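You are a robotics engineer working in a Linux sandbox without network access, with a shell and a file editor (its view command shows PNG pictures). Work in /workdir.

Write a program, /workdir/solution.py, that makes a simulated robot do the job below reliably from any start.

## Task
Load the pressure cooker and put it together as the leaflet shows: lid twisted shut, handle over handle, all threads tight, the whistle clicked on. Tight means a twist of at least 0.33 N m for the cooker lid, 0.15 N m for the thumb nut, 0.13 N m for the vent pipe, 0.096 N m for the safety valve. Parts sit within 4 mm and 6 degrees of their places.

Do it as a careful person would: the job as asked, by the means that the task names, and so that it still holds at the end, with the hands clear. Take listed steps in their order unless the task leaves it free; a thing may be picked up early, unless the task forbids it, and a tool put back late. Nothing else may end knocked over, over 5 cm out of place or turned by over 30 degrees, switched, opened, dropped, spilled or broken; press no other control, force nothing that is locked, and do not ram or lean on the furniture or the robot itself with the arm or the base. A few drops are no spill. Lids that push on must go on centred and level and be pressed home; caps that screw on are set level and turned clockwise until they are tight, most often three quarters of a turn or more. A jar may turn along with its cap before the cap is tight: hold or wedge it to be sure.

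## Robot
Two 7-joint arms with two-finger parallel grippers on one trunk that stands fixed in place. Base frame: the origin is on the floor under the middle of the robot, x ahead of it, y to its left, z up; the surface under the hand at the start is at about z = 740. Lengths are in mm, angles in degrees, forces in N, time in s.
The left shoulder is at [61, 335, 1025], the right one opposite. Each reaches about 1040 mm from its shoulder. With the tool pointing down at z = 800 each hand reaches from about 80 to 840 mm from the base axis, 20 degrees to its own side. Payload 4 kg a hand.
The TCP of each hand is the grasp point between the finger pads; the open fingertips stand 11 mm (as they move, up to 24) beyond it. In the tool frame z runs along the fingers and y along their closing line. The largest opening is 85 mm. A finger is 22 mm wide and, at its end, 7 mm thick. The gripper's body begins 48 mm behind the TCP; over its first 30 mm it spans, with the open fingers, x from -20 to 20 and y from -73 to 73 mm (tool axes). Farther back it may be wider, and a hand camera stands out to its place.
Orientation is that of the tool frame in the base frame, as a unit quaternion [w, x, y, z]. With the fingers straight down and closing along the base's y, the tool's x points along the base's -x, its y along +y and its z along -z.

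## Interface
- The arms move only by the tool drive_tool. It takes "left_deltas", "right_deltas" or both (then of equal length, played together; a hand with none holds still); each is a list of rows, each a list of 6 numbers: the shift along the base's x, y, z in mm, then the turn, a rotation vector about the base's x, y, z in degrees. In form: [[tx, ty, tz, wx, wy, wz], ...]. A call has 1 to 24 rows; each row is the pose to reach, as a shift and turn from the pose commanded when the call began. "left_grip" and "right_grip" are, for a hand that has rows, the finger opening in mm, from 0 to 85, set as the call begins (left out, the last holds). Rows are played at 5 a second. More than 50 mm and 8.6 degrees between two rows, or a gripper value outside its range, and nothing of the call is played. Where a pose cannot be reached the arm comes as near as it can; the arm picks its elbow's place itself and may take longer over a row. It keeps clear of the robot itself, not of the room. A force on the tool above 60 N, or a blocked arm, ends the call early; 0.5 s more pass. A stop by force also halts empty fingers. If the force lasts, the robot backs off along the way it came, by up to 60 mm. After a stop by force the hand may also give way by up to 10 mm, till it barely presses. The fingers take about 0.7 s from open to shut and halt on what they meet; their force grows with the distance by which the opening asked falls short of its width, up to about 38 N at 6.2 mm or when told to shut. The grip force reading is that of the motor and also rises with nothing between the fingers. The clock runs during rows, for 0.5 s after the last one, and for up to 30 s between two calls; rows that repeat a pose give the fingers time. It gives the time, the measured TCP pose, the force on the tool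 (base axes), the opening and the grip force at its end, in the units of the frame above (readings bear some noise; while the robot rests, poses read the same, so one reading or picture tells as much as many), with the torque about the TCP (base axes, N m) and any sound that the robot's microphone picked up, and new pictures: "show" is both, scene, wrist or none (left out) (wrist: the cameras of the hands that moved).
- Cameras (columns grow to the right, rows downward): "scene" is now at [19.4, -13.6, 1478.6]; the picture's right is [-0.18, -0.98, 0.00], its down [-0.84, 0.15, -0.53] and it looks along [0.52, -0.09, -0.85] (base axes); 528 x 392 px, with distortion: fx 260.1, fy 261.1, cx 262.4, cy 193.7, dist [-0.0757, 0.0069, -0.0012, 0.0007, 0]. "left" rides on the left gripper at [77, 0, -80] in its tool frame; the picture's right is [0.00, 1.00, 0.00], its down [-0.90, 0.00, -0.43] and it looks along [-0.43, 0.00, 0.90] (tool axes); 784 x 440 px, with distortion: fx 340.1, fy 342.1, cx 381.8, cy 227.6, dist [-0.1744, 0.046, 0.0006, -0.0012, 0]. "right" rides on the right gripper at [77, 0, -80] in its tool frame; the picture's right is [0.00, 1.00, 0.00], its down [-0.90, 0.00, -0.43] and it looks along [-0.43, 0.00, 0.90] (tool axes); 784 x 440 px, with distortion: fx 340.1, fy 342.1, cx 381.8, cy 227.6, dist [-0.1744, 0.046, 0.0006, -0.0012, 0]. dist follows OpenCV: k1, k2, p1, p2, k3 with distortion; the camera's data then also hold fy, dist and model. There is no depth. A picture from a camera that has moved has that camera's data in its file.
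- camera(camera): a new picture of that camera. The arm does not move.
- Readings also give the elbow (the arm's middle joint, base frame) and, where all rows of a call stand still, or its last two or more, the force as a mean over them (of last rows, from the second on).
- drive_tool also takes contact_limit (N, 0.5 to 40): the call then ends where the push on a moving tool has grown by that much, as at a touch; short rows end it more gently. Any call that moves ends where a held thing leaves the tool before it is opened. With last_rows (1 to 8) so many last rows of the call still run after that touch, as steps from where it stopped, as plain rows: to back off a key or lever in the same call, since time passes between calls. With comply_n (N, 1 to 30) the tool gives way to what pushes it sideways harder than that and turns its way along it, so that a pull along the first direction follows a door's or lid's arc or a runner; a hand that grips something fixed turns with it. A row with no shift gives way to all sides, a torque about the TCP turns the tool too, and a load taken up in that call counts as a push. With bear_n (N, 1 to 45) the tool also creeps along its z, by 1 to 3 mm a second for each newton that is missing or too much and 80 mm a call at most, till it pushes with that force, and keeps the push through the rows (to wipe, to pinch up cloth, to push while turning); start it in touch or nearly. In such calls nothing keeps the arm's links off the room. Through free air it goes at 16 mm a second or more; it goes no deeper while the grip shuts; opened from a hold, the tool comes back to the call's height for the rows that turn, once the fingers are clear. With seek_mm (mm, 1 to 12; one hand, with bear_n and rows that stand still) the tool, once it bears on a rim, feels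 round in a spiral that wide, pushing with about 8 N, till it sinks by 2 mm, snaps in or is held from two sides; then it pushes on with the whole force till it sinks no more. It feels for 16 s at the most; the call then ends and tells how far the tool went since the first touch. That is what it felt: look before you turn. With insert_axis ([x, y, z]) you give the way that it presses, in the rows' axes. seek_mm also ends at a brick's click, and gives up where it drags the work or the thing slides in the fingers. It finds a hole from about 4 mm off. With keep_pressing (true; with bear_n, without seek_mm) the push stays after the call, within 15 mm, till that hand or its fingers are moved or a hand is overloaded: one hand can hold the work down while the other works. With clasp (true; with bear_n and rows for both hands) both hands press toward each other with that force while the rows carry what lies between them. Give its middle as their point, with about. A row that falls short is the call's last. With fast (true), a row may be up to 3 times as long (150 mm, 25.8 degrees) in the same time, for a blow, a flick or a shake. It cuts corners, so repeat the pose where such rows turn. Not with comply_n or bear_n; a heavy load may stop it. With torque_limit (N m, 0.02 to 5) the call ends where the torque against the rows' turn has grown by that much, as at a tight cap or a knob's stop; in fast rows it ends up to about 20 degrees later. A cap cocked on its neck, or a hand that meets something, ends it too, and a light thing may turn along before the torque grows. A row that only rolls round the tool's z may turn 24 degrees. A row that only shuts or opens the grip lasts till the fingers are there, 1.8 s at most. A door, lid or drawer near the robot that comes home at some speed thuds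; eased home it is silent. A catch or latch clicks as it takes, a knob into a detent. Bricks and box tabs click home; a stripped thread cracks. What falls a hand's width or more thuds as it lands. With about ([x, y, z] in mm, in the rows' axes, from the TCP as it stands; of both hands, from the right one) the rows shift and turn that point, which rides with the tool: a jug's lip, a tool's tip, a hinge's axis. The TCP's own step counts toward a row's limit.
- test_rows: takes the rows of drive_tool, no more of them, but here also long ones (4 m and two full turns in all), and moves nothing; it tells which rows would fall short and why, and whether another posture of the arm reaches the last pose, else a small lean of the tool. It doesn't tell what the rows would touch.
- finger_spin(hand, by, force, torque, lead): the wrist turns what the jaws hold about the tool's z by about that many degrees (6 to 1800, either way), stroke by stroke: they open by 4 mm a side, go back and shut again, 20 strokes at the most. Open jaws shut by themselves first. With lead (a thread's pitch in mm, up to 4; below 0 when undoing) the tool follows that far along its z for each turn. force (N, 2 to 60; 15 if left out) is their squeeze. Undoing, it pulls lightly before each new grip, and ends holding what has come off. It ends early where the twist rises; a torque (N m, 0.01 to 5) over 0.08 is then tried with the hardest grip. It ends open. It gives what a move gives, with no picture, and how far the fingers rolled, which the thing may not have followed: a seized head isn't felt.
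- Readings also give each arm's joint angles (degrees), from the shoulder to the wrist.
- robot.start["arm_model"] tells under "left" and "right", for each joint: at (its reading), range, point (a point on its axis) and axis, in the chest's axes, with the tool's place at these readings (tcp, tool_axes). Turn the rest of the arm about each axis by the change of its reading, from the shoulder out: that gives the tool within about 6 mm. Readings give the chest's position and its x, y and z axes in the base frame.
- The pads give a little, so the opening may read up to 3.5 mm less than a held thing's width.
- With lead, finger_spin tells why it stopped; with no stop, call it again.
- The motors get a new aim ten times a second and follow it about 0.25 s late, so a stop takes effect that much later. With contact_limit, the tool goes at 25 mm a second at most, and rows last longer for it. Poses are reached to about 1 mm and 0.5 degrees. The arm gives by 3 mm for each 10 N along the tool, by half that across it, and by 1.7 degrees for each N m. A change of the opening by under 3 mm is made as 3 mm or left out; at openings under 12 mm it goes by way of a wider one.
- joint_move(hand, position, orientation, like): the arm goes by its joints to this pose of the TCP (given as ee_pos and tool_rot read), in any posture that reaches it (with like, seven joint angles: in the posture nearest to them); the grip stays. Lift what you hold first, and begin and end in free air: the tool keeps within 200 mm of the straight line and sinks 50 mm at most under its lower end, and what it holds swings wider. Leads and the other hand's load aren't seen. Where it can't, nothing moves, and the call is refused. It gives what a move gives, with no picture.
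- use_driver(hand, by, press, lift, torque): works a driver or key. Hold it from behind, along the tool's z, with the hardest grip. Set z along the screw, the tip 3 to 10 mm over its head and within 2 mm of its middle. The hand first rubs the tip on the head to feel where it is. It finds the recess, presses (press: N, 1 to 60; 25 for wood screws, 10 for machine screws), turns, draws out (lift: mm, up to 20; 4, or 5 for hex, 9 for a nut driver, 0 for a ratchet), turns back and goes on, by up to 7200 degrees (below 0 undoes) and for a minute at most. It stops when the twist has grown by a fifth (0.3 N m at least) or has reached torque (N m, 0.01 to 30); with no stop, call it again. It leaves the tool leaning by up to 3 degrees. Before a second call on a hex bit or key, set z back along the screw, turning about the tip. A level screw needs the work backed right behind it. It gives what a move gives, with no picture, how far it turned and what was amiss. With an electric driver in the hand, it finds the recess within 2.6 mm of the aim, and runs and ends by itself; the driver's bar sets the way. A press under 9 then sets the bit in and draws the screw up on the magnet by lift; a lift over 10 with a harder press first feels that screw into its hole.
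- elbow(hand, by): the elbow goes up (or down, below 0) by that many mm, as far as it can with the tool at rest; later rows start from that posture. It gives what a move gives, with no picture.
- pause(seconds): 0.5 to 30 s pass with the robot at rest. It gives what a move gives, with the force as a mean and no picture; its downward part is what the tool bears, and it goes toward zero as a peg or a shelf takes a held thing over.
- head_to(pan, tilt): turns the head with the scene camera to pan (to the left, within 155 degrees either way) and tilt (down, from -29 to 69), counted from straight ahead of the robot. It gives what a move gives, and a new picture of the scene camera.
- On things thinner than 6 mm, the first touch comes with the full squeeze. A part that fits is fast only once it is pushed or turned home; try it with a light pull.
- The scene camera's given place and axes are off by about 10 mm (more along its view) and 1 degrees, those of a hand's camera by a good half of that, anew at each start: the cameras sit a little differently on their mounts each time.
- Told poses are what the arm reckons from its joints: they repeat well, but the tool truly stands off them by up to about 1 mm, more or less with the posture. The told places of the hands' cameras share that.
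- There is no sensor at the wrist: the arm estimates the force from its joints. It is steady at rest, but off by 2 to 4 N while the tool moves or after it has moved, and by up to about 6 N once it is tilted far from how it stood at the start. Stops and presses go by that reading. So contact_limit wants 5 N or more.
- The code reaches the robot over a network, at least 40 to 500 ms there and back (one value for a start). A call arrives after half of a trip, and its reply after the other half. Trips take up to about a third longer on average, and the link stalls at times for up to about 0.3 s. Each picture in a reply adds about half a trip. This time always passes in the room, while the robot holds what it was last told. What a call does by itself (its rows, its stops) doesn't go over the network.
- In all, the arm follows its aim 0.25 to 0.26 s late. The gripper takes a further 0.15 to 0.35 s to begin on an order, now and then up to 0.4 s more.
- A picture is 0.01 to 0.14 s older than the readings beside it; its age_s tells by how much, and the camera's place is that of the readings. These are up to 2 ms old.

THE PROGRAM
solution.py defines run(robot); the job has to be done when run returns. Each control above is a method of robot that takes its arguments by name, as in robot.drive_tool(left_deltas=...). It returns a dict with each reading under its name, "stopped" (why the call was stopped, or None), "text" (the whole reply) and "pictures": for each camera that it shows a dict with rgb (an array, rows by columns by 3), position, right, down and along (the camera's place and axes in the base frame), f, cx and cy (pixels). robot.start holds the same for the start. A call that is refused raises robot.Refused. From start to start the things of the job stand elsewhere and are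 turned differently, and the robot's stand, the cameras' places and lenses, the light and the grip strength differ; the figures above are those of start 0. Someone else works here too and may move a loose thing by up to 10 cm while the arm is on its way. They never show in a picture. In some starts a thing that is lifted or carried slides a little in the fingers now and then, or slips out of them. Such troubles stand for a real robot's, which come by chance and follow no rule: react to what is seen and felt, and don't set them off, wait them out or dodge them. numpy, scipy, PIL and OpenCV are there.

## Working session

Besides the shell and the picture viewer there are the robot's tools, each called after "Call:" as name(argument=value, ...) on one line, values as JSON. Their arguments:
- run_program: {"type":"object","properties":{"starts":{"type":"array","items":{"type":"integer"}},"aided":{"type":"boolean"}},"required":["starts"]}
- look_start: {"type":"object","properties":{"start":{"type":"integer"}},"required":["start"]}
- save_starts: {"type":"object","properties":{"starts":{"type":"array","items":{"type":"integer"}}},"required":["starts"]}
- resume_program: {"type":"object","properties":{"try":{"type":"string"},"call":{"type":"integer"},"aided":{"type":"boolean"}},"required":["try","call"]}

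Start 0 reads:
clock: 0.0
left_ee_pos: [447.5, 106.2, 1104.4]
left_tool_rot: [0.0, -0.001, 1.0, 0.0]
left_contact_force: [0.0, 0.0, 0.0]
left_torque: [0.0, 0.0, 0.0]
left_gripper_width: 85.1
left_grasp_force: 0.1
left_joint angles: [13.7, 20.4, -24.7, 72.7, 8.4, 88.7, 142.7]
left_elbow: [200.9, 302.0, 1420.1]
right_ee_pos: [455.8, -296.4, 1040.8]
right_tool_rot: [0.001, -0.001, 1.0, 0.0]
right_contact_force: [0.0, 0.0, 0.0]
right_torque: [0.0, 0.0, 0.0]
right_gripper_width: 85.1
right_grasp_force: 0.1
right_joint angles: [-44.2, 32.2, -79.1, 91.2, 31.8, 83.1, 143.0]
right_elbow: [209.8, -490.0, 1383.9]
chest position: [0.1, -0.0, 1024.8]
chest axes: [[1.0, 0.0004, 0.0], [-0.0004, 1.0, 0.0], [0.0, 0.0, 1.0]]
head pan, tilt: [-10.3, 58.2]
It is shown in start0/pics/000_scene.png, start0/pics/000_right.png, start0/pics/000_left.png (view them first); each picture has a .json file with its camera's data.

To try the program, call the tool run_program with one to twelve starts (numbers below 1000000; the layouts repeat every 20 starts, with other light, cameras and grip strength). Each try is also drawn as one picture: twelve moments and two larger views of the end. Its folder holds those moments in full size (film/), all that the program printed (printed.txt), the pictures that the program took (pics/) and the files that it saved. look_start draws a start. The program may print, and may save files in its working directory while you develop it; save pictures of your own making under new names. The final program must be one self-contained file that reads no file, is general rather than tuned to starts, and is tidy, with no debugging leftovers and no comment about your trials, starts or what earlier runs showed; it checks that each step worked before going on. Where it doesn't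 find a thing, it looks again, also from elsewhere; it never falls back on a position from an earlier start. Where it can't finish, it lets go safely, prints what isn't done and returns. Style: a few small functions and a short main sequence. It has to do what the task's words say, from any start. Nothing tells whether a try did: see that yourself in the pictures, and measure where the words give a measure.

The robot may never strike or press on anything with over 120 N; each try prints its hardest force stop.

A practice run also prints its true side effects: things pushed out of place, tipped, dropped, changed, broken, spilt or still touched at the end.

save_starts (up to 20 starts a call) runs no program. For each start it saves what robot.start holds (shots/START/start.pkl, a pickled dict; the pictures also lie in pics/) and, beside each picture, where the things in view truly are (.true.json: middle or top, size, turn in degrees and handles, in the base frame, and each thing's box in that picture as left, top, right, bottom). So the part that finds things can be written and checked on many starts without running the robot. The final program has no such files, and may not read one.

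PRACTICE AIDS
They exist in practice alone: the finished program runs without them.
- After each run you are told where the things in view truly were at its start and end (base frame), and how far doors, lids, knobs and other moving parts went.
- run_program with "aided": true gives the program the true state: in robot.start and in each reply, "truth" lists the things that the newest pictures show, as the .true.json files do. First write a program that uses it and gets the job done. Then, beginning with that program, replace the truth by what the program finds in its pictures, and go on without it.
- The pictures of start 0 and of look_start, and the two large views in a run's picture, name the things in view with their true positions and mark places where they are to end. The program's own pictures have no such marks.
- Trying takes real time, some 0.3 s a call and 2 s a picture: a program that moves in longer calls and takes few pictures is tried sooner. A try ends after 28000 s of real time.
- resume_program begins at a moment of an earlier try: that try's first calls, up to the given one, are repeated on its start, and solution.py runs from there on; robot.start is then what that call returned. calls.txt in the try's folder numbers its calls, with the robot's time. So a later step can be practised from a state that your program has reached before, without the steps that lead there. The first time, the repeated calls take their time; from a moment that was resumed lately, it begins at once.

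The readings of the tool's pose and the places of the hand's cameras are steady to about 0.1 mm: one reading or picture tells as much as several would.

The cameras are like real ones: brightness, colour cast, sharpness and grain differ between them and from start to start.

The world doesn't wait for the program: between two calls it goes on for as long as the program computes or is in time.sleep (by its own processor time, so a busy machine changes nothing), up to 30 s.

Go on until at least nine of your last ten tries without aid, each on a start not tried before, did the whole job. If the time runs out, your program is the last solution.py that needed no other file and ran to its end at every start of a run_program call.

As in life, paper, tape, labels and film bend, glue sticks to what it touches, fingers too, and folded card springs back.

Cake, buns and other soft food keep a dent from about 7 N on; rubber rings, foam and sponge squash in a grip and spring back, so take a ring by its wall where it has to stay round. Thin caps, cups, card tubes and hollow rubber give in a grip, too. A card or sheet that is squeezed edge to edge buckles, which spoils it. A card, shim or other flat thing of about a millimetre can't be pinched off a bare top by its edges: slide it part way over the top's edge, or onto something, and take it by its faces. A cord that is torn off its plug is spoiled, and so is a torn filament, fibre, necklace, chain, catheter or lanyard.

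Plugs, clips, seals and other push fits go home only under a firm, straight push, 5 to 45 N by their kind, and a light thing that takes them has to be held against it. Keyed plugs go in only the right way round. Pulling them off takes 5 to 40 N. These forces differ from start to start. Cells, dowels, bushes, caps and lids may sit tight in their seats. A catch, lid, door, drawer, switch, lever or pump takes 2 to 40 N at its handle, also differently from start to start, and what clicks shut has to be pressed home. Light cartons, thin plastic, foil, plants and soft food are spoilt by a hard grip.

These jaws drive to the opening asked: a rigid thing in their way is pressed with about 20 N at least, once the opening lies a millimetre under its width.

```bash
cd /workdir; ls -laR . | head -50; cat start0/pics/*.json; nproc; free -g; python3 -V; pip list 2>/dev/null
```

```text
.:
total 16
drwxr-xr-x  4 agent agent 4096 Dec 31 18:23 .
drwxr-xr-x 22 root  root  4096 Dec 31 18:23 ..
drwxr-xr-x  2 agent agent 4096 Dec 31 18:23 pics
drwxr-xr-x  3 agent agent 4096 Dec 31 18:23 start0

./pics:
total 8
drwxr-xr-x 2 agent agent 4096 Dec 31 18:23 .
drwxr-xr-x 4 agent agent 4096 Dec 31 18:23 ..

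./start0:
total 12
drwxr-xr-x 3 agent agent 4096 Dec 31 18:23 .
drwxr-xr-x 4 agent agent 4096 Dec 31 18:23 ..
drwxr-xr-x 2 agent agent 4096 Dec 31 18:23 pics

./start0/pics:
total 1332
drwxr-xr-x 2 agent agent   4096 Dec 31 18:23 .
drwxr-xr-x 3 agent agent   4096 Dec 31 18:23 ..
-rw-r--r-- 1 agent agent    273 Jan  1  1970 000_left.json
-rw-r--r-- 1 agent agent 491564 Jan  1  1970 000_left.png
-rw-r--r-- 1 agent agent    273 Jan  1  1970 000_right.json
-rw-r--r-- 1 agent agent 495055 Jan  1  1970 000_right.png
-rw-r--r-- 1 agent agent    274 Jan  1  1970 000_scene.json
-rw-r--r-- 1 agent agent 349525 Jan  1  1970 000_scene.png
{"position": [370.5, 106.0, 1184.5], "right": [-0.0006, 1.0, -0.0004], "down": [0.9024, 0.0007, 0.4309], "along": [0.4309, -0.0001, -0.9024], "f": 340.1, "cx": 381.8, "cy": 227.6, "fy": 342.1, "dist": [-0.1744, 0.046, 0.0006, -0.0012, 0], "model": "radial", "age_s": 0.016}{"position": [378.8, -297.0, 1121.7], "right": [-0.0013, 1.0, -0.0002], "down": [0.9016, 0.0012, 0.4325], "along": [0.4325, 0.0004, -0.9016], "f": 340.1, "cx": 381.8, "cy": 227.6, "fy": 342.1, "dist": [-0.1744, 0.046, 0.0006, -0.0012, 0], "model": "radial", "age_s": 0.033}{"position": [19.4, -13.6, 1478.6], "right": [-0.1779, -0.984, 0.0], "down": [-0.8366, 0.1513, -0.5266], "along": [0.5182, -0.0937, -0.8501], "f": 260.1, "cx": 262.4, "cy": 193.7, "fy": 261.1, "dist": [-0.0757, 0.0069, -0.0012, 0.0007, 0], "model": "radial", "age_s": 0.032}2
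               total        used        free      shared  buff/cache   available
Mem:               3           0           3           0           0           3
Swap:              0           0           0
Python 3.13.15
```

View /workdir/start0/pics/000_scene.png

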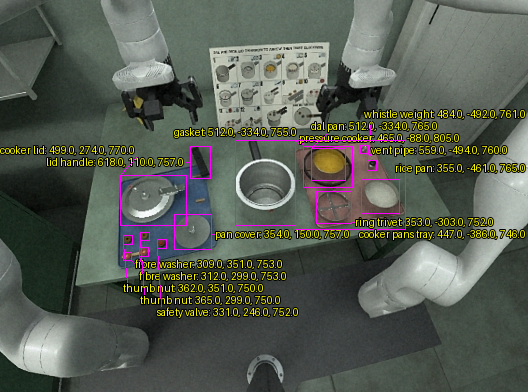

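View /workdir/start0/pics/000_left.png

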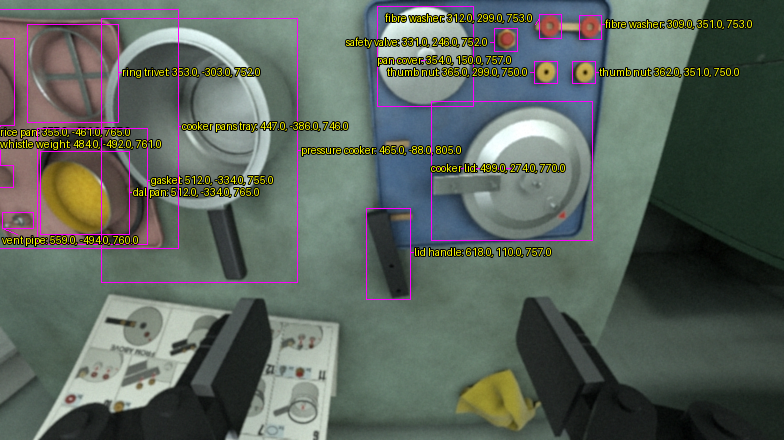

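View /workdir/start0/pics/000_right.png

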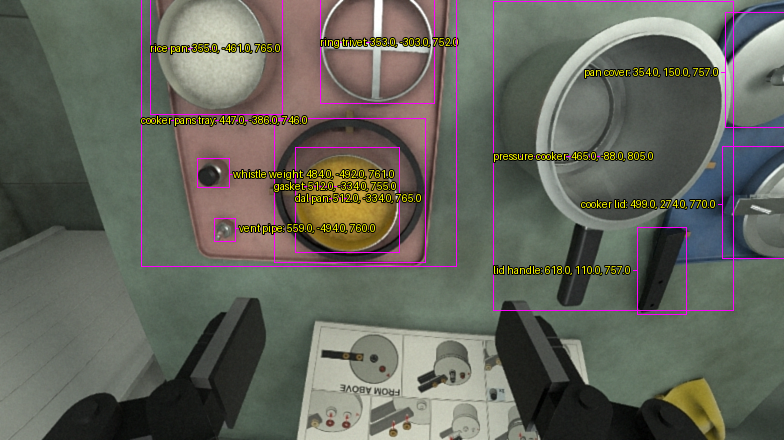

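Call:
save_starts(starts=[0,1,2,3,4,5,6,7,8,9,10,11,12,13,14,15,16,17,18,19])

```text
shots/0: start.pkl, pics/000_scene.true.json, pics/000_right.true.json, pics/000_left.true.json
shots/1: start.pkl, pics/000_scene.true.json, pics/000_right.true.json, pics/000_left.true.json
shots/2: start.pkl, pics/000_scene.true.json, pics/000_right.true.json, pics/000_left.true.json
shots/3: start.pkl, pics/000_scene.true.json, pics/000_right.true.json, pics/000_left.true.json
shots/4: start.pkl, pics/000_scene.true.json, pics/000_right.true.json, pics/000_left.true.json
shots/5: start.pkl, pics/000_scene.true.json, pics/000_right.true.json, pics/000_left.true.json
shots/6: start.pkl, pics/000_scene.true.json, pics/000_right.true.json, pics/000_left.true.json
shots/7: start.pkl, pics/000_scene.true.json, pics/000_right.true.json, pics/000_left.true.json
shots/8: start.pkl, pics/000_scene.true.json, pics/000_right.true.json, pics/000_left.true.json
shots/9: start.pkl, pics/000_scene.true.json, pics/000_right.true.json, pics/000_left.true.json
shots/10: start.pkl, pics/000_scene.true.json, pics/000_right.true.json, pics/000_left.true.json
shots/11: start.pkl, pics/000_scene.true.json, pics/000_right.true.json, pics/000_left.true.json
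shots/12: start.pkl, pics/000_scene.true.json, pics/000_right.true.json, pics/000_left.true.json
shots/13: start.pkl, pics/000_scene.true.json, pics/000_right.true.json, pics/000_left.true.json
shots/14: start.pkl, pics/000_scene.true.json, pics/000_right.true.json, pics/000_left.true.json
shots/15: start.pkl, pics/000_scene.true.json, pics/000_right.true.json, pics/000_left.true.json
shots/16: start.pkl, pics/000_scene.true.json, pics/000_right.true.json, pics/000_left.true.json
shots/17: start.pkl, pics/000_scene.true.json, pics/000_right.true.json, pics/000_left.true.json
shots/18: start.pkl, pics/000_scene.true.json, pics/000_right.true.json, pics/000_left.true.json
shots/19: start.pkl, pics/000_scene.true.json, pics/000_right.true.json, pics/000_left.true.json
```

```bash
cd /workdir; ls -R shots/0; cat shots/0/pics/000_scene.true.json; echo; python3 -c "
import pickle
d=pickle.load(open('shots/0/start.pkl','rb'))
for k,v in d.items():
    if k=='pictures':
        for kk,vv in v.items():
            print(kk,{a:(b.shape if hasattr(b,'shape') else b) for a,b in vv.items()})
    else: print(k,':',v)
"; python3 -c "import cv2,scipy,numpy;print(cv2.__version__,scipy.__version__,numpy.__version__)"; python3 -c "import matplotlib"
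```

```text
shots/0:
pics
start.pkl

shots/0/pics:
000_left.json
000_left.png
000_left.true.json
000_right.json
000_right.png
000_right.true.json
000_scene.json
000_scene.png
000_scene.true.json
{"time_s": 0.0, "things": [{"name": "pressure cooker", "centre": [465.0, -88.0, 805.0], "size": [175.0, 282.0, 130.0], "yaw": -88.0, "tilt": 0, "foot_top_z": [740.0, 870.0], "box": [235, 140, 295, 225]}, {"name": "ring trivet", "centre": [353.0, -303.0, 752.0], "size": [111.0, 111.0, 17.0], "yaw": -91.0, "tilt": 0, "foot_top_z": [744.0, 761.0], "box": [316, 191, 351, 223]}, {"name": "dal pan", "centre": [512.0, -334.0, 765.0], "size": [111.0, 111.0, 43.0], "yaw": -91.0, "tilt": 0, "foot_top_z": [744.0, 787.0], "box": [311, 148, 345, 180]}, {"name": "rice pan", "centre": [355.0, -461.0, 765.0], "size": [111.0, 111.0, 43.0], "yaw": -91.0, "tilt": 0, "foot_top_z": [744.0, 787.0], "box": [361, 179, 399, 213]}, {"name": "pan cover", "centre": [354.0, 150.0, 757.0], "size": [112.0, 112.0, 26.0], "yaw": -86.0, "tilt": 0, "foot_top_z": [744.0, 770.0], "box": [174, 214, 211, 249]}, {"name": "gasket", "centre": [512.0, -334.0, 755.0], "size": [174.0, 174.0, 7.0], "yaw": -91.0, "tilt": 0, "foot_top_z": [752.0, 759.0], "box": [303, 146, 352, 187]}, {"name": "lid handle", "centre": [618.0, 110.0, 757.0], "size": [28.0, 152.0, 13.0], "yaw": 104.0, "tilt": 8, "foot_top_z": [740.0, 775.0], "box": [190, 146, 210, 178]}, {"name": "fibre washer", "centre": [309.0, 351.0, 753.0], "size": [25.0, 25.0, 3.0], "yaw": -86.0, "tilt": 0, "foot_top_z": [752.0, 755.0], "box": [123, 252, 131, 260]}, {"name": "fibre washer", "centre": [312.0, 299.0, 753.0], "size": [25.0, 25.0, 3.0], "yaw": -86.0, "tilt": 0, "foot_top_z": [752.0, 755.0], "box": [139, 247, 148, 256]}, {"name": "cooker lid", "centre": [499.0, 274.0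, 770.0], "size": [184.0, 220.0, 53.0], "yaw": -176.0, "tilt": 0, "foot_top_z": [744.0, 797.0], "box": [120, 175, 186, 225]}, {"name": "thumb nut", "centre": [362.0, 351.0, 750.0], "size": [25.0, 25.0, 13.0], "yaw": -86.0, "tilt": 0, "foot_top_z": [744.0, 757.0], "box": [123, 235, 132, 244]}, {"name": "thumb nut", "centre": [365.0, 299.0, 750.0], "size": [25.0, 25.0, 13.0], "yaw": -86.0, "tilt": 0, "foot_top_z": [744.0, 757.0], "box": [140, 232, 149, 240]}, {"name": "vent pipe", "centre": [559.0, -494.0, 760.0], "size": [20.0, 23.0, 33.0], "yaw": -91.0, "tilt": 0, "foot_top_z": [744.0, 777.0], "box": [360, 145, 367, 153]}, {"name": "safety valve", "centre": [331.0, 246.0, 752.0], "size": [20.0, 23.0, 17.0], "yaw": -86.0, "tilt": 0, "foot_top_z": [744.0, 761.0], "box": [157, 239, 166, 248]}, {"name": "whistle weight", "centre": [484.0, -492.0, 761.0], "size": [27.0, 27.0, 34.0], "yaw": -91.0, "tilt": 0, "foot_top_z": [744.0, 778.0], "box": [367, 160, 376, 170]}, {"name": "cooker pans tray", "centre": [447.0, -386.0, 746.0], "size": [300.0, 320.0, 12.0], "yaw": -91.0, "tilt": 0, "foot_top_z": [740.0, 752.0], "box": [295, 140, 405, 229]}]}
stopped : None
text : clock: 0.0
left_ee_pos: [447.5, 106.2, 1104.4]
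left_tool_rot: [0.0, -0.001, 1.0, 0.0]
left_contact_force: [0.0, 0.0, 0.0]
left_torque: [0.0, 0.0, 0.0]
left_gripper_width: 85.1
left_grasp_force: 0.1
left_joint angles: [13.7, 20.4, -24.7, 72.7, 8.4, 88.7, 142.7]
left_elbow: [200.9, 302.0, 1420.1]
right_ee_pos: [455.8, -296.4, 1040.8]
right_tool_rot: [0.001, -0.001, 1.0, 0.0]
right_contact_force: [0.0, 0.0, 0.0]
right_torque: [0.0, 0.0, 0.0]
right_gripper_width: 85.1
right_grasp_force: 0.1
right_joint angles: [-44.2, 32.2, -79.1, 91.2, 31.8, 83.1, 143.0]
right_elbow: [209.8, -490.0, 1383.9]
chest position: [0.1, -0.0, 1024.8]
chest axes: [[1.0, 0.0004, 0.0], [-0.0004, 1.0, 0.0], [0.0, 0.0, 1.0]]
head pan, tilt: [-10.3, 58.2]
clock : 0.0
left_ee_pos : [447.5, 106.2, 1104.4]
left_tool_rot : [0.0, -0.001, 1.0, 0.0]
left_contact_force : [0.0, 0.0, 0.0]
left_torque : [0.0, 0.0, 0.0]
left_gripper_width : 85.1
left_grasp_force : 0.1
left_joint angles : [13.7, 20.4, -24.7, 72.7, 8.4, 88.7, 142.7]
left_elbow : [200.9, 302.0, 1420.1]
right_ee_pos : [455.8, -296.4, 1040.8]
right_tool_rot : [0.001, -0.001, 1.0, 0.0]
right_contact_force : [0.0, 0.0, 0.0]
right_torque : [0.0, 0.0, 0.0]
right_gripper_width : 85.1
right_grasp_force : 0.1
right_joint angles : [-44.2, 32.2, -79.1, 91.2, 31.8, 83.1, 143.0]
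right_elbow : [209.8, -490.0, 1383.9]
chest position : [0.1, -0.0, 1024.8]
chest axes : [[1.0, 0.0004, 0.0], [-0.0004, 1.0, 0.0], [0.0, 0.0, 1.0]]
head pan, tilt : [-10.3, 58.2]
scene {'position': (3,), 'right': (3,), 'down': (3,), 'along': (3,), 'f': 260.1, 'cx': 262.4, 'cy': 193.7, 'fy': 261.1, 'dist': (5,), 'model': 'radial', 'age_s': 0.032, 'rgb': (392, 528, 3)}
right {'position': (3,), 'right': (3,), 'down': (3,), 'along': (3,), 'f': 340.1, 'cx': 381.8, 'cy': 227.6, 'fy': 342.1, 'dist': (5,), 'model': 'radial', 'age_s': 0.033, 'rgb': (440, 784, 3)}
left {'position': (3,), 'right': (3,), 'down': (3,), 'along': (3,), 'f': 340.1, 'cx': 381.8, 'cy': 227.6, 'fy': 342.1, 'dist': (5,), 'model': 'radial', 'age_s': 0.016, 'rgb': (440, 784, 3)}
arm_model : {'left': {'at': [13.73, 20.39, -24.69, 72.68, 8.36, 88.65, 142.69], 'range': [[-175.0, 175.0], [-126.0, 126.0], [-175.0, 175.0], [2.0, 145.0], [-175.0, 175.0], [-117.0, 117.0], [-175.0, 175.0]], 'point': [[60.0, 330.0, -128.4], [61.3, 335.2, 0.0], [134.0, 324.0, 197.2], [201.4, 301.6, 395.3], [363.5, 170.4, 391.4], [447.7, 106.2, 388.9], [447.6, 106.0, 221.5]], 'axis': [[0.0, 0.0, -1.0], [0.2374, 0.9714, 0.0], [0.3385, -0.0827, 0.9373], [0.5961, 0.7896, -0.1455], [0.7958, -0.6051, -0.0232], [0.6052, 0.7961, -0.0002], [0.0001, -0.0003, -1.0]], 'slides': [False, False, False, False, False, False, False], 'tcp': [447.6, 106.0, 79.4], 'tool_axes': [[-1.0, -0.0011, -0.0001], [-0.0011, 1.0, -0.0003], [0.0001, -0.0003, -1.0]]}, 'right': {'at': [-44.2, 32.17, -79.07, 91.18, 31.82, 83.12, 142.95], 'range': [[-175.0, 175.0], [-126.0, 126.0], [-175.0, 175.0], [2.0, 145.0], [-175.0, 175.0], [-117.0, 117.0], [-175.0, 175.0]], 'point': [[60.0, -330.0, -128.4], [56.3, -333.9, 0.0], [132.1, -416.5, 178.1], [209.5, -490.0, 359.5], [371.5, -360.5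, 338.2], [455.2, -296.8, 325.6], [455.4, -296.7, 158.2]], 'axis': [[0.0, 0.0, 1.0], [0.6971, 0.717, 0.0], [-0.3817, 0.3712, -0.8465], [-0.4638, 0.7153, 0.5228], [-0.7915, -0.5996, 0.1183], [-0.604, 0.797, -0.001], [-0.0018, -0.0001, 1.0]], 'slides': [False, False, False, False, False, False, False], 'tcp': [455.7, -296.7, 16.1], 'tool_axes': [[-1.0, -0.0019, -0.0018], [-0.0019, 1.0, 0.0001], [0.0018, 0.0001, -1.0]]}}
4.12.0 1.16.1 2.3.5Traceback (most recent call last):
  File "<string>", line 1, in <module>
    import matplotlib
ModuleNotFoundError: No module named 'matplotlib'
```

```bash
cd /workdir; python3 -c "
import json,pickle
for s in range(20):
    th={}
    for c in ['scene','left','right']:
        for t in json.load(open(f'shots/{s}/pics/000_{c}.true.json'))['things']:
            th[(t['name'],tuple(t['centre']))]=t
    d=pickle.load(open(f'shots/{s}/start.pkl','rb'))
    print('START',s,d['left_ee_pos'],d['right_ee_pos'],d['head pan, tilt'],d['chest position'])
    if s<3:
      for k,t in th.items(): print('   ',t['name'],t['centre'],t['size'],t['yaw'],t['tilt'],t['foot_top_z'],{a:b for a,b in t.items() if a not in ('name','centre','size','yaw','tilt','foot_top_z','box')})
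    else:
      print('   ','; '.join('%s %d,%d,%d y%d'%(t['name'][-8:],*t['centre'],t['yaw']) for t in th.values()))
"
python3 -c "
import cv2,numpy as np
ims=[cv2.imread(f'/workdir/shots/{s}/pics/000_scene.png') for s in range(20)]
for k in range(2):
  rows=[np.hstack(ims[k*9+i*3:k*9+i*3+3]) for i in range(3)]
  cv2.imwrite(f'/workdir/pics/scenes{k}.png',np.vstack(rows))
"
```

```text
START 0 [447.5, 106.2, 1104.4] [455.8, -296.4, 1040.8] [-10.3, 58.2] [0.1, -0.0, 1024.8]
    pressure cooker [465.0, -88.0, 805.0] [175.0, 282.0, 130.0] -88.0 0 [740.0, 870.0] {}
    ring trivet [353.0, -303.0, 752.0] [111.0, 111.0, 17.0] -91.0 0 [744.0, 761.0] {}
    dal pan [512.0, -334.0, 765.0] [111.0, 111.0, 43.0] -91.0 0 [744.0, 787.0] {}
    rice pan [355.0, -461.0, 765.0] [111.0, 111.0, 43.0] -91.0 0 [744.0, 787.0] {}
    pan cover [354.0, 150.0, 757.0] [112.0, 112.0, 26.0] -86.0 0 [744.0, 770.0] {}
    gasket [512.0, -334.0, 755.0] [174.0, 174.0, 7.0] -91.0 0 [752.0, 759.0] {}
    lid handle [618.0, 110.0, 757.0] [28.0, 152.0, 13.0] 104.0 8 [740.0, 775.0] {}
    fibre washer [309.0, 351.0, 753.0] [25.0, 25.0, 3.0] -86.0 0 [752.0, 755.0] {}
    fibre washer [312.0, 299.0, 753.0] [25.0, 25.0, 3.0] -86.0 0 [752.0, 755.0] {}
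    cooker lid [499.0, 274.0, 770.0] [184.0, 220.0, 53.0] -176.0 0 [744.0, 797.0] {}
    thumb nut [362.0, 351.0, 750.0] [25.0, 25.0, 13.0] -86.0 0 [744.0, 757.0] {}
    thumb nut [365.0, 299.0, 750.0] [25.0, 25.0, 13.0] -86.0 0 [744.0, 757.0] {}
    vent pipe [559.0, -494.0, 760.0] [20.0, 23.0, 33.0] -91.0 0 [744.0, 777.0] {}
    safety valve [331.0, 246.0, 752.0] [20.0, 23.0, 17.0] -86.0 0 [744.0, 761.0] {}
    whistle weight [484.0, -492.0, 761.0] [27.0, 27.0, 34.0] -91.0 0 [744.0, 778.0] {}
    cooker pans tray [447.0, -386.0, 746.0] [300.0, 320.0, 12.0] -91.0 0 [740.0, 752.0] {}
START 1 [446.9, 106.6, 1076.6] [487.6, -239.7, 1055.5] [1.6, 51.8] [0.2, 0.1, 1024.9]
    pressure cooker [592.0, -19.0, 805.0] [175.0, 282.0, 130.0] -91.0 0 [740.0, 870.0] {}
    ring trivet [488.0, -202.0, 752.0] [111.0, 111.0, 17.0] -91.0 0 [744.0, 761.0] {}
    dal pan [648.0, -231.0, 765.0] [111.0, 111.0, 43.0] -91.0 0 [744.0, 787.0] {}
    rice pan [492.0, -360.0, 765.0] [111.0, 111.0, 43.0] -91.0 0 [744.0, 787.0] {}
    pan cover [489.0, 234.0, 757.0] [112.0, 112.0, 26.0] -93.0 0 [744.0, 770.0] {}
    gasket [648.0, -231.0, 755.0] [174.0, 174.0, 7.0] -91.0 0 [752.0, 759.0] {}
    lid handle [640.0, 189.0, 758.0] [28.0, 152.0, 13.0] -93.0 0 [752.0, 765.0] {}
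    fibre washer [466.0, 438.0, 753.0] [25.0, 25.0, 3.0] -93.0 0 [752.0, 755.0] {}
    fibre washer [464.0, 386.0, 753.0] [25.0, 25.0, 3.0] -93.0 0 [752.0, 755.0] {}
    cooker lid [647.0, 341.0, 770.0] [184.0, 220.0, 53.0] 177.0 0 [744.0, 797.0] {}
    thumb nut [519.0, 433.0, 750.0] [25.0, 25.0, 13.0] -93.0 0 [744.0, 757.0] {}
    thumb nut [517.0, 381.0, 750.0] [25.0, 25.0, 13.0] -93.0 0 [744.0, 757.0] {}
    vent pipe [697.0, -390.0, 760.0] [20.0, 23.0, 33.0] -91.0 0 [744.0, 777.0] {}
    safety valve [476.0, 331.0, 752.0] [20.0, 23.0, 17.0] -93.0 0 [744.0, 761.0] {}
    whistle weight [622.0, -389.0, 761.0] [27.0, 27.0, 34.0] -91.0 0 [744.0, 778.0] {}
    cooker pans tray [583.0, -283.0, 746.0] [300.0, 320.0, 12.0] -91.0 0 [740.0, 752.0] {}
START 2 [437.4, 141.8, 1086.3] [498.4, -217.5, 1060.4] [1.9, 56.2] [0.1, 0.1, 1024.8]
    pressure cooker [484.0, 18.0, 805.0] [175.0, 282.0, 130.0] -75.0 0 [740.0, 870.0] {}
    ring trivet [348.0, -214.0, 752.0] [111.0, 111.0, 17.0] -94.0 0 [744.0, 761.0] {}
    dal pan [506.0, -252.0, 765.0] [111.0, 111.0, 43.0] -94.0 0 [744.0, 787.0] {}
    rice pan [343.0, -372.0, 765.0] [111.0, 111.0, 43.0] -94.0 0 [744.0, 787.0] {}
    pan cover [367.0, 251.0, 757.0] [112.0, 112.0, 26.0] -85.0 0 [744.0, 770.0] {}
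    gasket [506.0, -252.0, 755.0] [174.0, 174.0, 7.0] -94.0 0 [752.0, 759.0] {}
    lid handle [603.0, 206.0, 758.0] [28.0, 152.0, 13.0] 88.0 0 [752.0, 765.0] {}
    fibre washer [317.0, 450.0, 753.0] [25.0, 25.0, 3.0] -85.0 0 [752.0, 755.0] {}
    fibre washer [321.0, 398.0, 753.0] [25.0, 25.0, 3.0] -85.0 0 [752.0, 755.0] {}
    cooker lid [509.0, 378.0, 770.0] [184.0, 220.0, 53.0] -175.0 0 [744.0, 797.0] {}
    thumb nut [370.0, 452.0, 750.0] [25.0, 25.0, 13.0] -85.0 0 [744.0, 757.0] {}
    thumb nut [374.0, 400.0, 750.0] [25.0, 25.0, 13.0] -85.0 0 [744.0, 757.0] {}
    vent pipe [546.0, -413.0, 760.0] [20.0, 23.0, 33.0] -94.0 0 [744.0, 777.0] {}
    safety valve [312.0, 356.0, 752.0] [20.0, 23.0, 17.0] 21.0 0 [744.0, 761.0] {}
    whistle weight [471.0, -408.0, 761.0] [27.0, 27.0, 34.0] -94.0 0 [744.0, 778.0] {}
    cooker pans tray [438.0, -300.0, 746.0] [300.0, 320.0, 12.0] -94.0 0 [740.0, 752.0] {}
START 3 [449.5, 95.4, 1109.7] [476.6, -262.2, 1085.6] [-6.2, 50.9] [-0.3, 0.1, 1024.9]
    e cooker 610,-54,805 y-90; g trivet 500,-310,752 y-92; dal pan 659,-342,765 y-92; rice pan 502,-468,765 y-92; an cover 491,147,757 y-89; gasket 659,-342,755 y-92; d handle 644,110,758 y-89; e washer 457,350,753 y-89; e washer 457,298,753 y-89; oker lid 643,263,770 y-179; humb nut 510,347,750 y-89; humb nut 510,295,750 y-89; ent pipe 706,-501,760 y-92; ty valve 438,226,752 y94; e weight 631,-499,761 y-92; ans tray 594,-393,746 y-92
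START 4 [503.6, 204.4, 1055.8] [442.0, -128.8, 1103.3] [1.7, 57.2] [-0.0, -0.0, 1024.9]
    e cooker 499,81,805 y-102; g trivet 386,-177,752 y-91; dal pan 546,-207,765 y-91; rice pan 390,-336,765 y-91; an cover 393,290,757 y-90; gasket 546,-207,755 y-91; d handle 546,252,758 y-90; e washer 361,493,753 y-90; e washer 361,441,753 y-90; oker lid 546,405,770 y180; humb nut 414,490,750 y-90; humb nut 414,438,750 y-90; ent pipe 594,-366,760 y-91; ty valve 341,379,752 y144; e weight 519,-364,761 y-91; lid tray 486,372,746 y-90
START 5 [447.3, 107.3, 1061.9] [405.4, -217.1, 1128.9] [1.3, 58.2] [-0.1, 0.0, 1024.8]
    e cooker 484,4,805 y-90; g trivet 337,-226,752 y-91; dal pan 497,-255,765 y-91; rice pan 341,-384,765 y-91; an cover 350,221,757 y-93; gasket 497,-255,755 y-91; d handle 501,175,758 y-93; e washer 328,425,753 y-93; e washer 325,373,753 y-93; oker lid 508,327,770 y177; humb nut 380,419,750 y-93; humb nut 378,367,750 y-93; ent pipe 546,-414,760 y-91; ty valve 302,328,752 y176; e weight 471,-413,761 y-91; lid tray 447,298,746 y-93
START 6 [405.6, 216.3, 1090.9] [438.2, -139.2, 1075.6] [6.4, 54.9] [0.1, 0.1, 1024.9]
    e cooker 506,74,805 y-97; g trivet 402,-130,752 y-91; dal pan 561,-160,765 y-91; rice pan 405,-288,765 y-91; an cover 396,353,757 y-96; gasket 561,-160,755 y-91; d handle 545,301,758 y-96; e washer 384,558,753 y-96; e washer 379,507,753 y-96; oker lid 559,452,770 y174; humb nut 436,550,750 y-96; humb nut 431,498,750 y-96; ent pipe 609,-319,760 y-91; ty valve 425,436,752 y25; e weight 534,-318,761 y-91; ans tray 496,-212,746 y-91
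START 7 [458.0, 42.1, 1141.6] [506.5, -412.7, 1075.0] [-6.5, 53.7] [0.0, -0.4, 1024.7]
    e cooker 563,-78,805 y-94; g trivet 435,-312,752 y-87; dal pan 596,-332,765 y-87; rice pan 448,-470,765 y-87; an cover 439,130,757 y-95; gasket 596,-332,755 y-87; d handle 705,59,756 y83; e washer 426,335,753 y-95; e washer 421,283,753 y-95; oker lid 602,230,770 y175; humb nut 478,327,750 y-95; humb nut 473,275,750 y-95; ent pipe 654,-488,760 y-87; ty valve 469,229,752 y-118; e weight 579,-491,761 y-87; ans tray 534,-388,746 y-87
START 8 [421.1, 185.1, 1100.1] [495.8, -222.5, 1035.0] [-2.0, 52.7] [0.2, -0.0, 1024.8]
    e cooker 583,6,805 y-105; g trivet 437,-223,752 y-91; dal pan 596,-254,765 y-91; rice pan 440,-381,765 y-91; an cover 434,238,757 y-90; gasket 596,-254,755 y-91; d handle 587,199,758 y-90; e washer 403,442,753 y-90; e washer 403,390,753 y-90; oker lid 588,352,770 y180; humb nut 456,438,750 y-90; humb nut 456,386,750 y-90; ent pipe 644,-413,760 y-91; ty valve 455,323,752 y178; e weight 569,-411,761 y-91; ans tray 531,-305,746 y-91
START 9 [418.2, 191.6, 1089.7] [441.1, -130.0, 1094.5] [15.3, 56.7] [-0.1, 0.1, 1025.0]
    e cooker 589,100,805 y-98; g trivet 496,-103,752 y-89; dal pan 657,-128,765 y-89; rice pan 505,-261,765 y-89; an cover 504,329,757 y-88; gasket 657,-128,755 y-89; d handle 658,295,758 y-88; e washer 466,531,753 y-88; e washer 468,479,753 y-88; oker lid 654,447,770 y-178; humb nut 519,529,750 y-88; humb nut 521,477,750 y-88; ent pipe 710,-285,760 y-89; ty valve 502,424,752 y173; e weight 635,-286,761 y-89; ans tray 593,-181,746 y-89
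START 10 [445.7, 311.1, 1089.8] [445.5, -113.7, 1078.7] [8.0, 50.8] [-0.2, 0.1, 1024.8]
    e cooker 632,143,805 y-86; g trivet 502,-108,752 y-95; dal pan 659,-149,765 y-95; rice pan 493,-265,765 y-95; an cover 501,344,757 y-94; gasket 659,-149,755 y-95; d handle 651,297,758 y-94; e washer 482,549,753 y-94; e washer 478,497,753 y-94; oker lid 661,448,770 y176; humb nut 534,542,750 y-94; humb nut 531,491,750 y-94; ent pipe 695,-311,760 y-95; ty valve 538,426,752 y-44; e weight 620,-304,761 y-95; ans tray 590,-196,746 y-95
START 11 [453.8, 74.8, 1074.6] [466.9, -336.9, 1040.4] [-10.3, 52.8] [0.1, -0.2, 1024.9]
    e cooker 588,-120,805 y-93; g trivet 448,-358,752 y-87; dal pan 609,-378,765 y-87; rice pan 461,-516,765 y-87; an cover 453,165,757 y-88; gasket 609,-378,755 y-87; d handle 671,105,758 y-92; e washer 415,367,753 y-88; e washer 417,315,753 y-88; oker lid 603,284,770 y-178; humb nut 468,366,750 y-88; humb nut 470,314,750 y-88; ent pipe 667,-534,760 y-87; ty valve 466,255,752 y135; e weight 592,-537,761 y-87; ans tray 548,-434,746 y-87
START 12 [429.6, 164.6, 1083.9] [414.3, -198.9, 1104.5] [-1.5, 48.1] [0.0, 0.1, 1024.8]
    e cooker 663,22,805 y-72; g trivet 539,-205,752 y-89; dal pan 699,-229,765 y-89; rice pan 548,-363,765 y-89; an cover 551,266,757 y-92; gasket 699,-229,755 y-89; d handle 726,220,758 y-83; e washer 525,470,753 y-92; e washer 524,418,753 y-92; oker lid 708,375,770 y178; humb nut 578,465,750 y-92; humb nut 577,413,750 y-92; ent pipe 754,-386,760 y-89; ty valve 587,351,752 y22; e weight 679,-388,761 y-89; ans tray 637,-283,746 y-89
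START 13 [500.9, 210.3, 1050.5] [414.1, -199.8, 1079.9] [2.1, 54.4] [0.1, 0.1, 1024.8]
    e cooker 523,11,805 y-100; g trivet 437,-203,752 y-86; dal pan 598,-220,765 y-86; rice pan 453,-361,765 y-86; an cover 440,298,757 y-88; gasket 598,-220,755 y-86; d handle 594,265,758 y-88; e washer 402,500,753 y-88; e washer 404,448,753 y-88; oker lid 590,417,770 y-178; humb nut 455,499,750 y-88; humb nut 457,447,750 y-88; ent pipe 660,-374,760 y-86; ty valve 431,387,752 y-71; e weight 585,-379,761 y-86; lid tray 530,383,746 y-88
START 14 [402.3, 223.5, 1097.0] [447.5, -106.3, 1054.4] [10.7, 50.4] [0.1, 0.0, 1024.7]
    e cooker 667,90,805 y-101; g trivet 539,-120,752 y-91; dal pan 698,-149,765 y-91; rice pan 542,-278,765 y-91; an cover 544,322,757 y-91; gasket 698,-149,755 y-91; d handle 696,281,758 y-91; e washer 516,525,753 y-91; e washer 515,473,753 y-91; oker lid 699,433,770 y179; humb nut 569,521,750 y-91; humb nut 568,469,750 y-91; ent pipe 747,-308,760 y-91; ty valve 526,403,752 y73; e weight 672,-307,761 y-91; ans tray 633,-201,746 y-91
START 15 [506.4, 198.1, 1038.0] [398.7, -228.6, 1094.8] [1.3, 52.1] [0.0, -0.3, 1024.7]
    e cooker 593,34,805 y-80; g trivet 437,-222,752 y-85; dal pan 599,-234,765 y-85; rice pan 458,-379,765 y-85; an cover 437,245,757 y-92; gasket 599,-234,755 y-85; d handle 589,201,758 y-92; e washer 412,449,753 y-92; e washer 411,397,753 y-92; oker lid 594,353,770 y178; humb nut 465,444,750 y-92; humb nut 464,392,750 y-92; ent pipe 665,-387,760 y-85; ty valve 464,341,752 y36; e weight 590,-394,761 y-85; lid tray 533,323,746 y-92
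START 16 [496.8, 219.6, 1054.5] [428.9, -165.7, 1130.3] [0.7, 52.7] [-0.1, 0.1, 1024.8]
    e cooker 556,4,805 y-104; g trivet 452,-214,752 y-90; dal pan 612,-241,765 y-90; rice pan 458,-372,765 y-90; an cover 467,245,757 y-84; gasket 612,-241,755 y-90; d handle 703,222,758 y105; e washer 413,443,753 y-84; e washer 419,391,753 y-84; oker lid 607,375,770 y-174; humb nut 466,446,750 y-84; humb nut 472,394,750 y-84; ent pipe 663,-399,760 y-90; ty valve 440,339,752 y-84; e weight 588,-399,761 y-90; lid tray 551,337,746 y-84
START 17 [441.1, 129.4, 1095.6] [397.7, -230.1, 1127.7] [-0.6, 61.9] [0.0, 0.1, 1024.9]
    e cooker 510,-5,805 y-97; g trivet 386,-216,752 y-91; dal pan 546,-245,765 y-91; rice pan 390,-374,765 y-91; an cover 398,222,757 y-88; gasket 546,-245,755 y-91; d handle 553,190,758 y-88; e washer 358,423,753 y-88; e washer 360,371,753 y-88; oker lid 546,342,770 y-178; humb nut 411,422,750 y-88; humb nut 413,370,750 y-88; ent pipe 595,-404,760 y-91; ty valve 406,329,752 y41; e weight 520,-403,761 y-91; lid tray 488,307,746 y-88
START 18 [420.8, 185.6, 1095.7] [480.4, -253.5, 1059.5] [3.4, 55.0] [0.1, -0.0, 1024.8]
    e cooker 524,-8,805 y-77; g trivet 431,-227,752 y-91; dal pan 591,-257,765 y-91; rice pan 435,-385,765 y-91; an cover 471,238,757 y-82; gasket 591,-257,755 y-91; d handle 653,176,746 y-83; e washer 411,434,753 y-82; e washer 418,383,753 y-82; oker lid 607,372,770 y-172; humb nut 464,439,750 y-82; humb nut 471,387,750 y-82; ent pipe 639,-416,760 y-91; ty valve 377,310,748 y70; e weight 564,-415,761 y-91; ans tray 526,-309,746 y-91
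START 19 [442.1, 125.8, 1038.8] [458.2, -292.7, 1074.8] [-8.4, 67.0] [0.1, 0.0, 1024.8]
    e cooker 485,-16,805 y-76; g trivet 350,-264,752 y-82; dal pan 513,-268,765 y-82; rice pan 379,-420,765 y-82; an cover 332,239,757 y-90; gasket 513,-268,755 y-82; d handle 545,188,758 y102; e washer 300,442,753 y-90; e washer 300,390,753 y-90; oker lid 485,353,770 y180; humb nut 353,439,750 y-90; humb nut 353,387,750 y-90; ent pipe 586,-417,760 y-82; ty valve 316,326,752 y-90; e weight 512,-428,761 y-82; ans tray 457,-330,746 y-82
```

View /workdir/pics/scenes0.png

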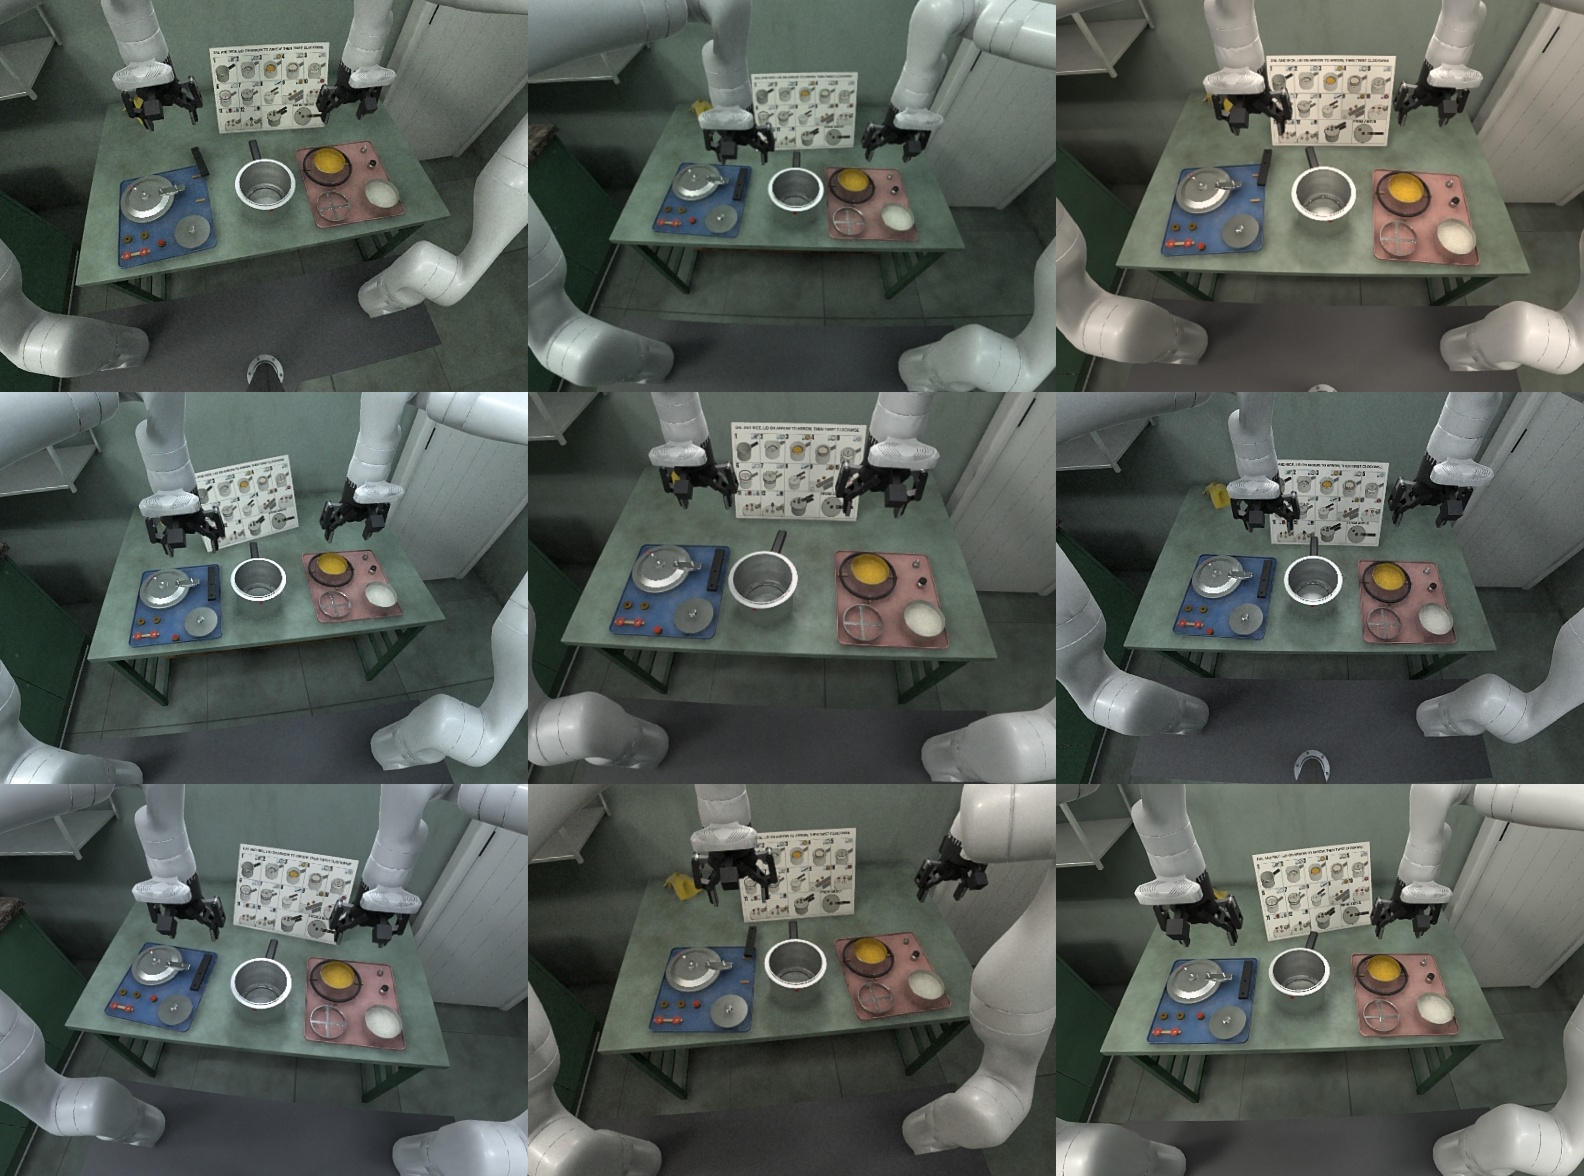

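```bash
mkdir -p /workdir/dev; cd /workdir/dev; cat > base.py <<'EOF'
import numpy as np, cv2, pickle
from scipy.spatial.transform import Rotation as Rot

def q2R(q):
    return Rot.from_quat([q[1], q[2], q[3], q[0]]).as_matrix()
def R2q(R):
    x, y, z, w = Rot.from_matrix(R).as_quat()
    return [float(w), float(x), float(y), float(z)]
def rv(v):
    return Rot.from_rotvec(np.radians(v)).as_matrix()
DOWN = np.diag([-1., 1., -1.])
def down(yaw=0., pitch=0.):
    return rv([0, 0, yaw]) @ rv([0, -pitch, 0]) @ DOWN
def camR(p):
    return np.array([p['right'], p['down'], p['along']], float).T
def K(p):
    return np.array([[p['f'], 0, p['cx']], [0, p['fy'], p['cy']], [0, 0, 1.]])
def project(p, X):
    X = np.asarray(X, float)
    c = (X - p['position']) @ camR(p)
    x, y = c[..., 0] / c[..., 2], c[..., 1] / c[..., 2]
    k1, k2, p1, p2, k3 = p['dist']
    r = x * x + y * y
    s = 1 + r * (k1 + r * (k2 + r * k3))
    return np.stack([p['f'] * (x * s + 2 * p1 * x * y + p2 * (r + 2 * x * x)) + p['cx'],
                     p['fy'] * (y * s + p1 * (r + 2 * y * y) + 2 * p2 * x * y) + p['cy']], -1)
def ray(p, uv):
    uv = np.asarray(uv, float)
    n = cv2.undistortPointsIter(uv.reshape(-1, 1, 2), K(p), np.array(p['dist'], float), None, None, (3, 30, 1e-9)).reshape(-1, 2)
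    d = np.c_[n, np.ones(len(n))] @ camR(p).T
    return d.reshape(uv.shape[:-1] + (3,))
def onplane(p, uv, z):
    d = ray(p, uv)
    return np.asarray(p['position']) + d * ((z - p['position'][2]) / d[..., 2:])

class Bot:
    def __init__(s, robot):
        s.r = robot; s.last = robot.start; s.n = 0
        s.cmd = {h: s.pose(h) for h in ('left', 'right')}
    def pose(s, h):
        return np.array(s.last[h + '_ee_pos'], float), q2R(s.last[h + '_tool_rot'])
    def call(s, name, **kw):
        s.last = getattr(s.r, name)(**kw)
        return s.last
    def go(s, h, p=None, R=None, grip=None, step=45., astep=8., **kw):
        p0, R0 = s.cmd[h]
        p = p0 if p is None else np.array(p, float); R = R0 if R is None else R
        d = p - p0; w = Rot.from_matrix(R @ R0.T).as_rotvec(degrees=True)
        n = int(max(1, np.ceil(np.linalg.norm(d) / step), np.ceil(np.linalg.norm(w) / astep)))
        k = 0
        while k < n:
            m = min(24, n - k)
            a = {h + '_deltas': [list(map(float, np.r_[d, w] * (i + 1) / n)) for i in range(m)]}
            if grip is not None: a[h + '_grip'] = grip
            r = s.call('drive_tool', **a, **kw); k += m
            if r['stopped']:
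                print('STOP', h, r['stopped']); s.cmd[h] = s.pose(h); return r
        s.cmd[h] = (p, R)
        return r
    def shot(s, cam, name=None):
        r = s.r.camera(camera=cam)
        pic = r['pictures'][cam]
        if name: pickle.dump((pic, r.get('truth')), open(name + '.pkl', 'wb'))
        return pic
    def look(s, h, target, dist, yaw=0., tilt=0., name=None):
        R = down(yaw, tilt - 25.5)
        c = np.array(target, float) - dist * (R @ [-0.43, 0, 0.903])
        s.go(h, c - R @ [77, 0, -80], R)
        return s.shot(h, name)
EOF
python3 -c "
from base import *
d=pickle.load(open('../shots/0/start.pkl','rb'))
p=d['pictures']['scene']
print(onplane(p,[[218,133],[326,127]],740))
q=d['pictures']['right']
print(onplane(q,[[316,321],[581,340]],740))
for z in (900,950,980,1000): print(onplane(p,[[209,48],[330,42]],z))
"
```

```text
[[ 775.62819126   27.01226277  740.        ]
 [ 732.43849234 -401.51406783  740.        ]]
[[ 712.78046711 -392.91400036  740.        ]
 [ 763.85166492   29.43237532  740.        ]]
[[1110.74394991   15.28025193  900.        ]
 [1069.20297574 -497.29830184  900.        ]]
[[1016.43493246   12.78455094  950.        ]
 [ 978.48374175 -455.49927818  950.        ]]
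[[ 959.84952199   11.28713034  980.        ]
 [ 924.05220136 -430.41986398  980.        ]]
[[ 922.12591501   10.28884994 1000.        ]
 [ 887.76450776 -413.70025451 1000.        ]]
```

```bash
cd /workdir/dev; cat > mk.sh <<'EOF'
#!/bin/bash
cat "$@" > /workdir/solution.py
EOF
chmod +x mk.sh
cat > e1.py <<'EOF'

def run(robot):
    b = Bot(robot)
    c = np.array([822, -192, 871.])
    u = rv([0,0,-6]) @ [0, 1, 0]; v = rv([0,0,-6]) @ [np.sin(np.radians(29)), 0, np.cos(np.radians(29))]
    b.go('left', [400, 350, 1150])
    b.go('right', [455, -296, 1150])
    b.look('right', c + v * 60, 300, -6, 61, 'all')
    for j, dv in enumerate((120, 30, -50)):
        for i, du in enumerate((110, 0, -110)):
            b.look('right', c + v * dv + u * du, 165, -6, 61, f'l{j}{i}')
    b.go('right', [500, -296, 1150])
    b.go('right', [455, -296, 1100], DOWN)
    for nm, t, d in (('trivet', (353,-303,752), 170), ('dal', (512,-334,765), 190), ('rice', (355,-461,780), 170), ('vent', (540,-494,760), 160), ('pot', (428,-88,870), 200)):
        b.go('right', b.cmd['right'][0] * [1,1,0] + [0,0,1000])
        b.look('right', t, d, 0, 0, nm)
        b.go('right', b.cmd['right'][0] * [1,1,0] + [0,0,1000])
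        b.look('right', t, d, 0, 35, nm + '_t')
    b.go('right', [455, -296, 1100], DOWN)
    for nm, t, d in (('lid', (499,274,775), 180), ('small', (335,300,752), 160), ('cover', (354,150,760), 170), ('handle', (618,110,760), 170)):
        b.go('left', b.cmd['left'][0] * [1,1,0] + [0,0,1000])
        b.look('left', t, d, 0, 0, nm)
        b.go('left', b.cmd['left'][0] * [1,1,0] + [0,0,1000])
        b.look('left', t, d, 0, 35, nm + '_t')
EOF
./mk.sh base.py e1.py
```

```text
(no output)
```

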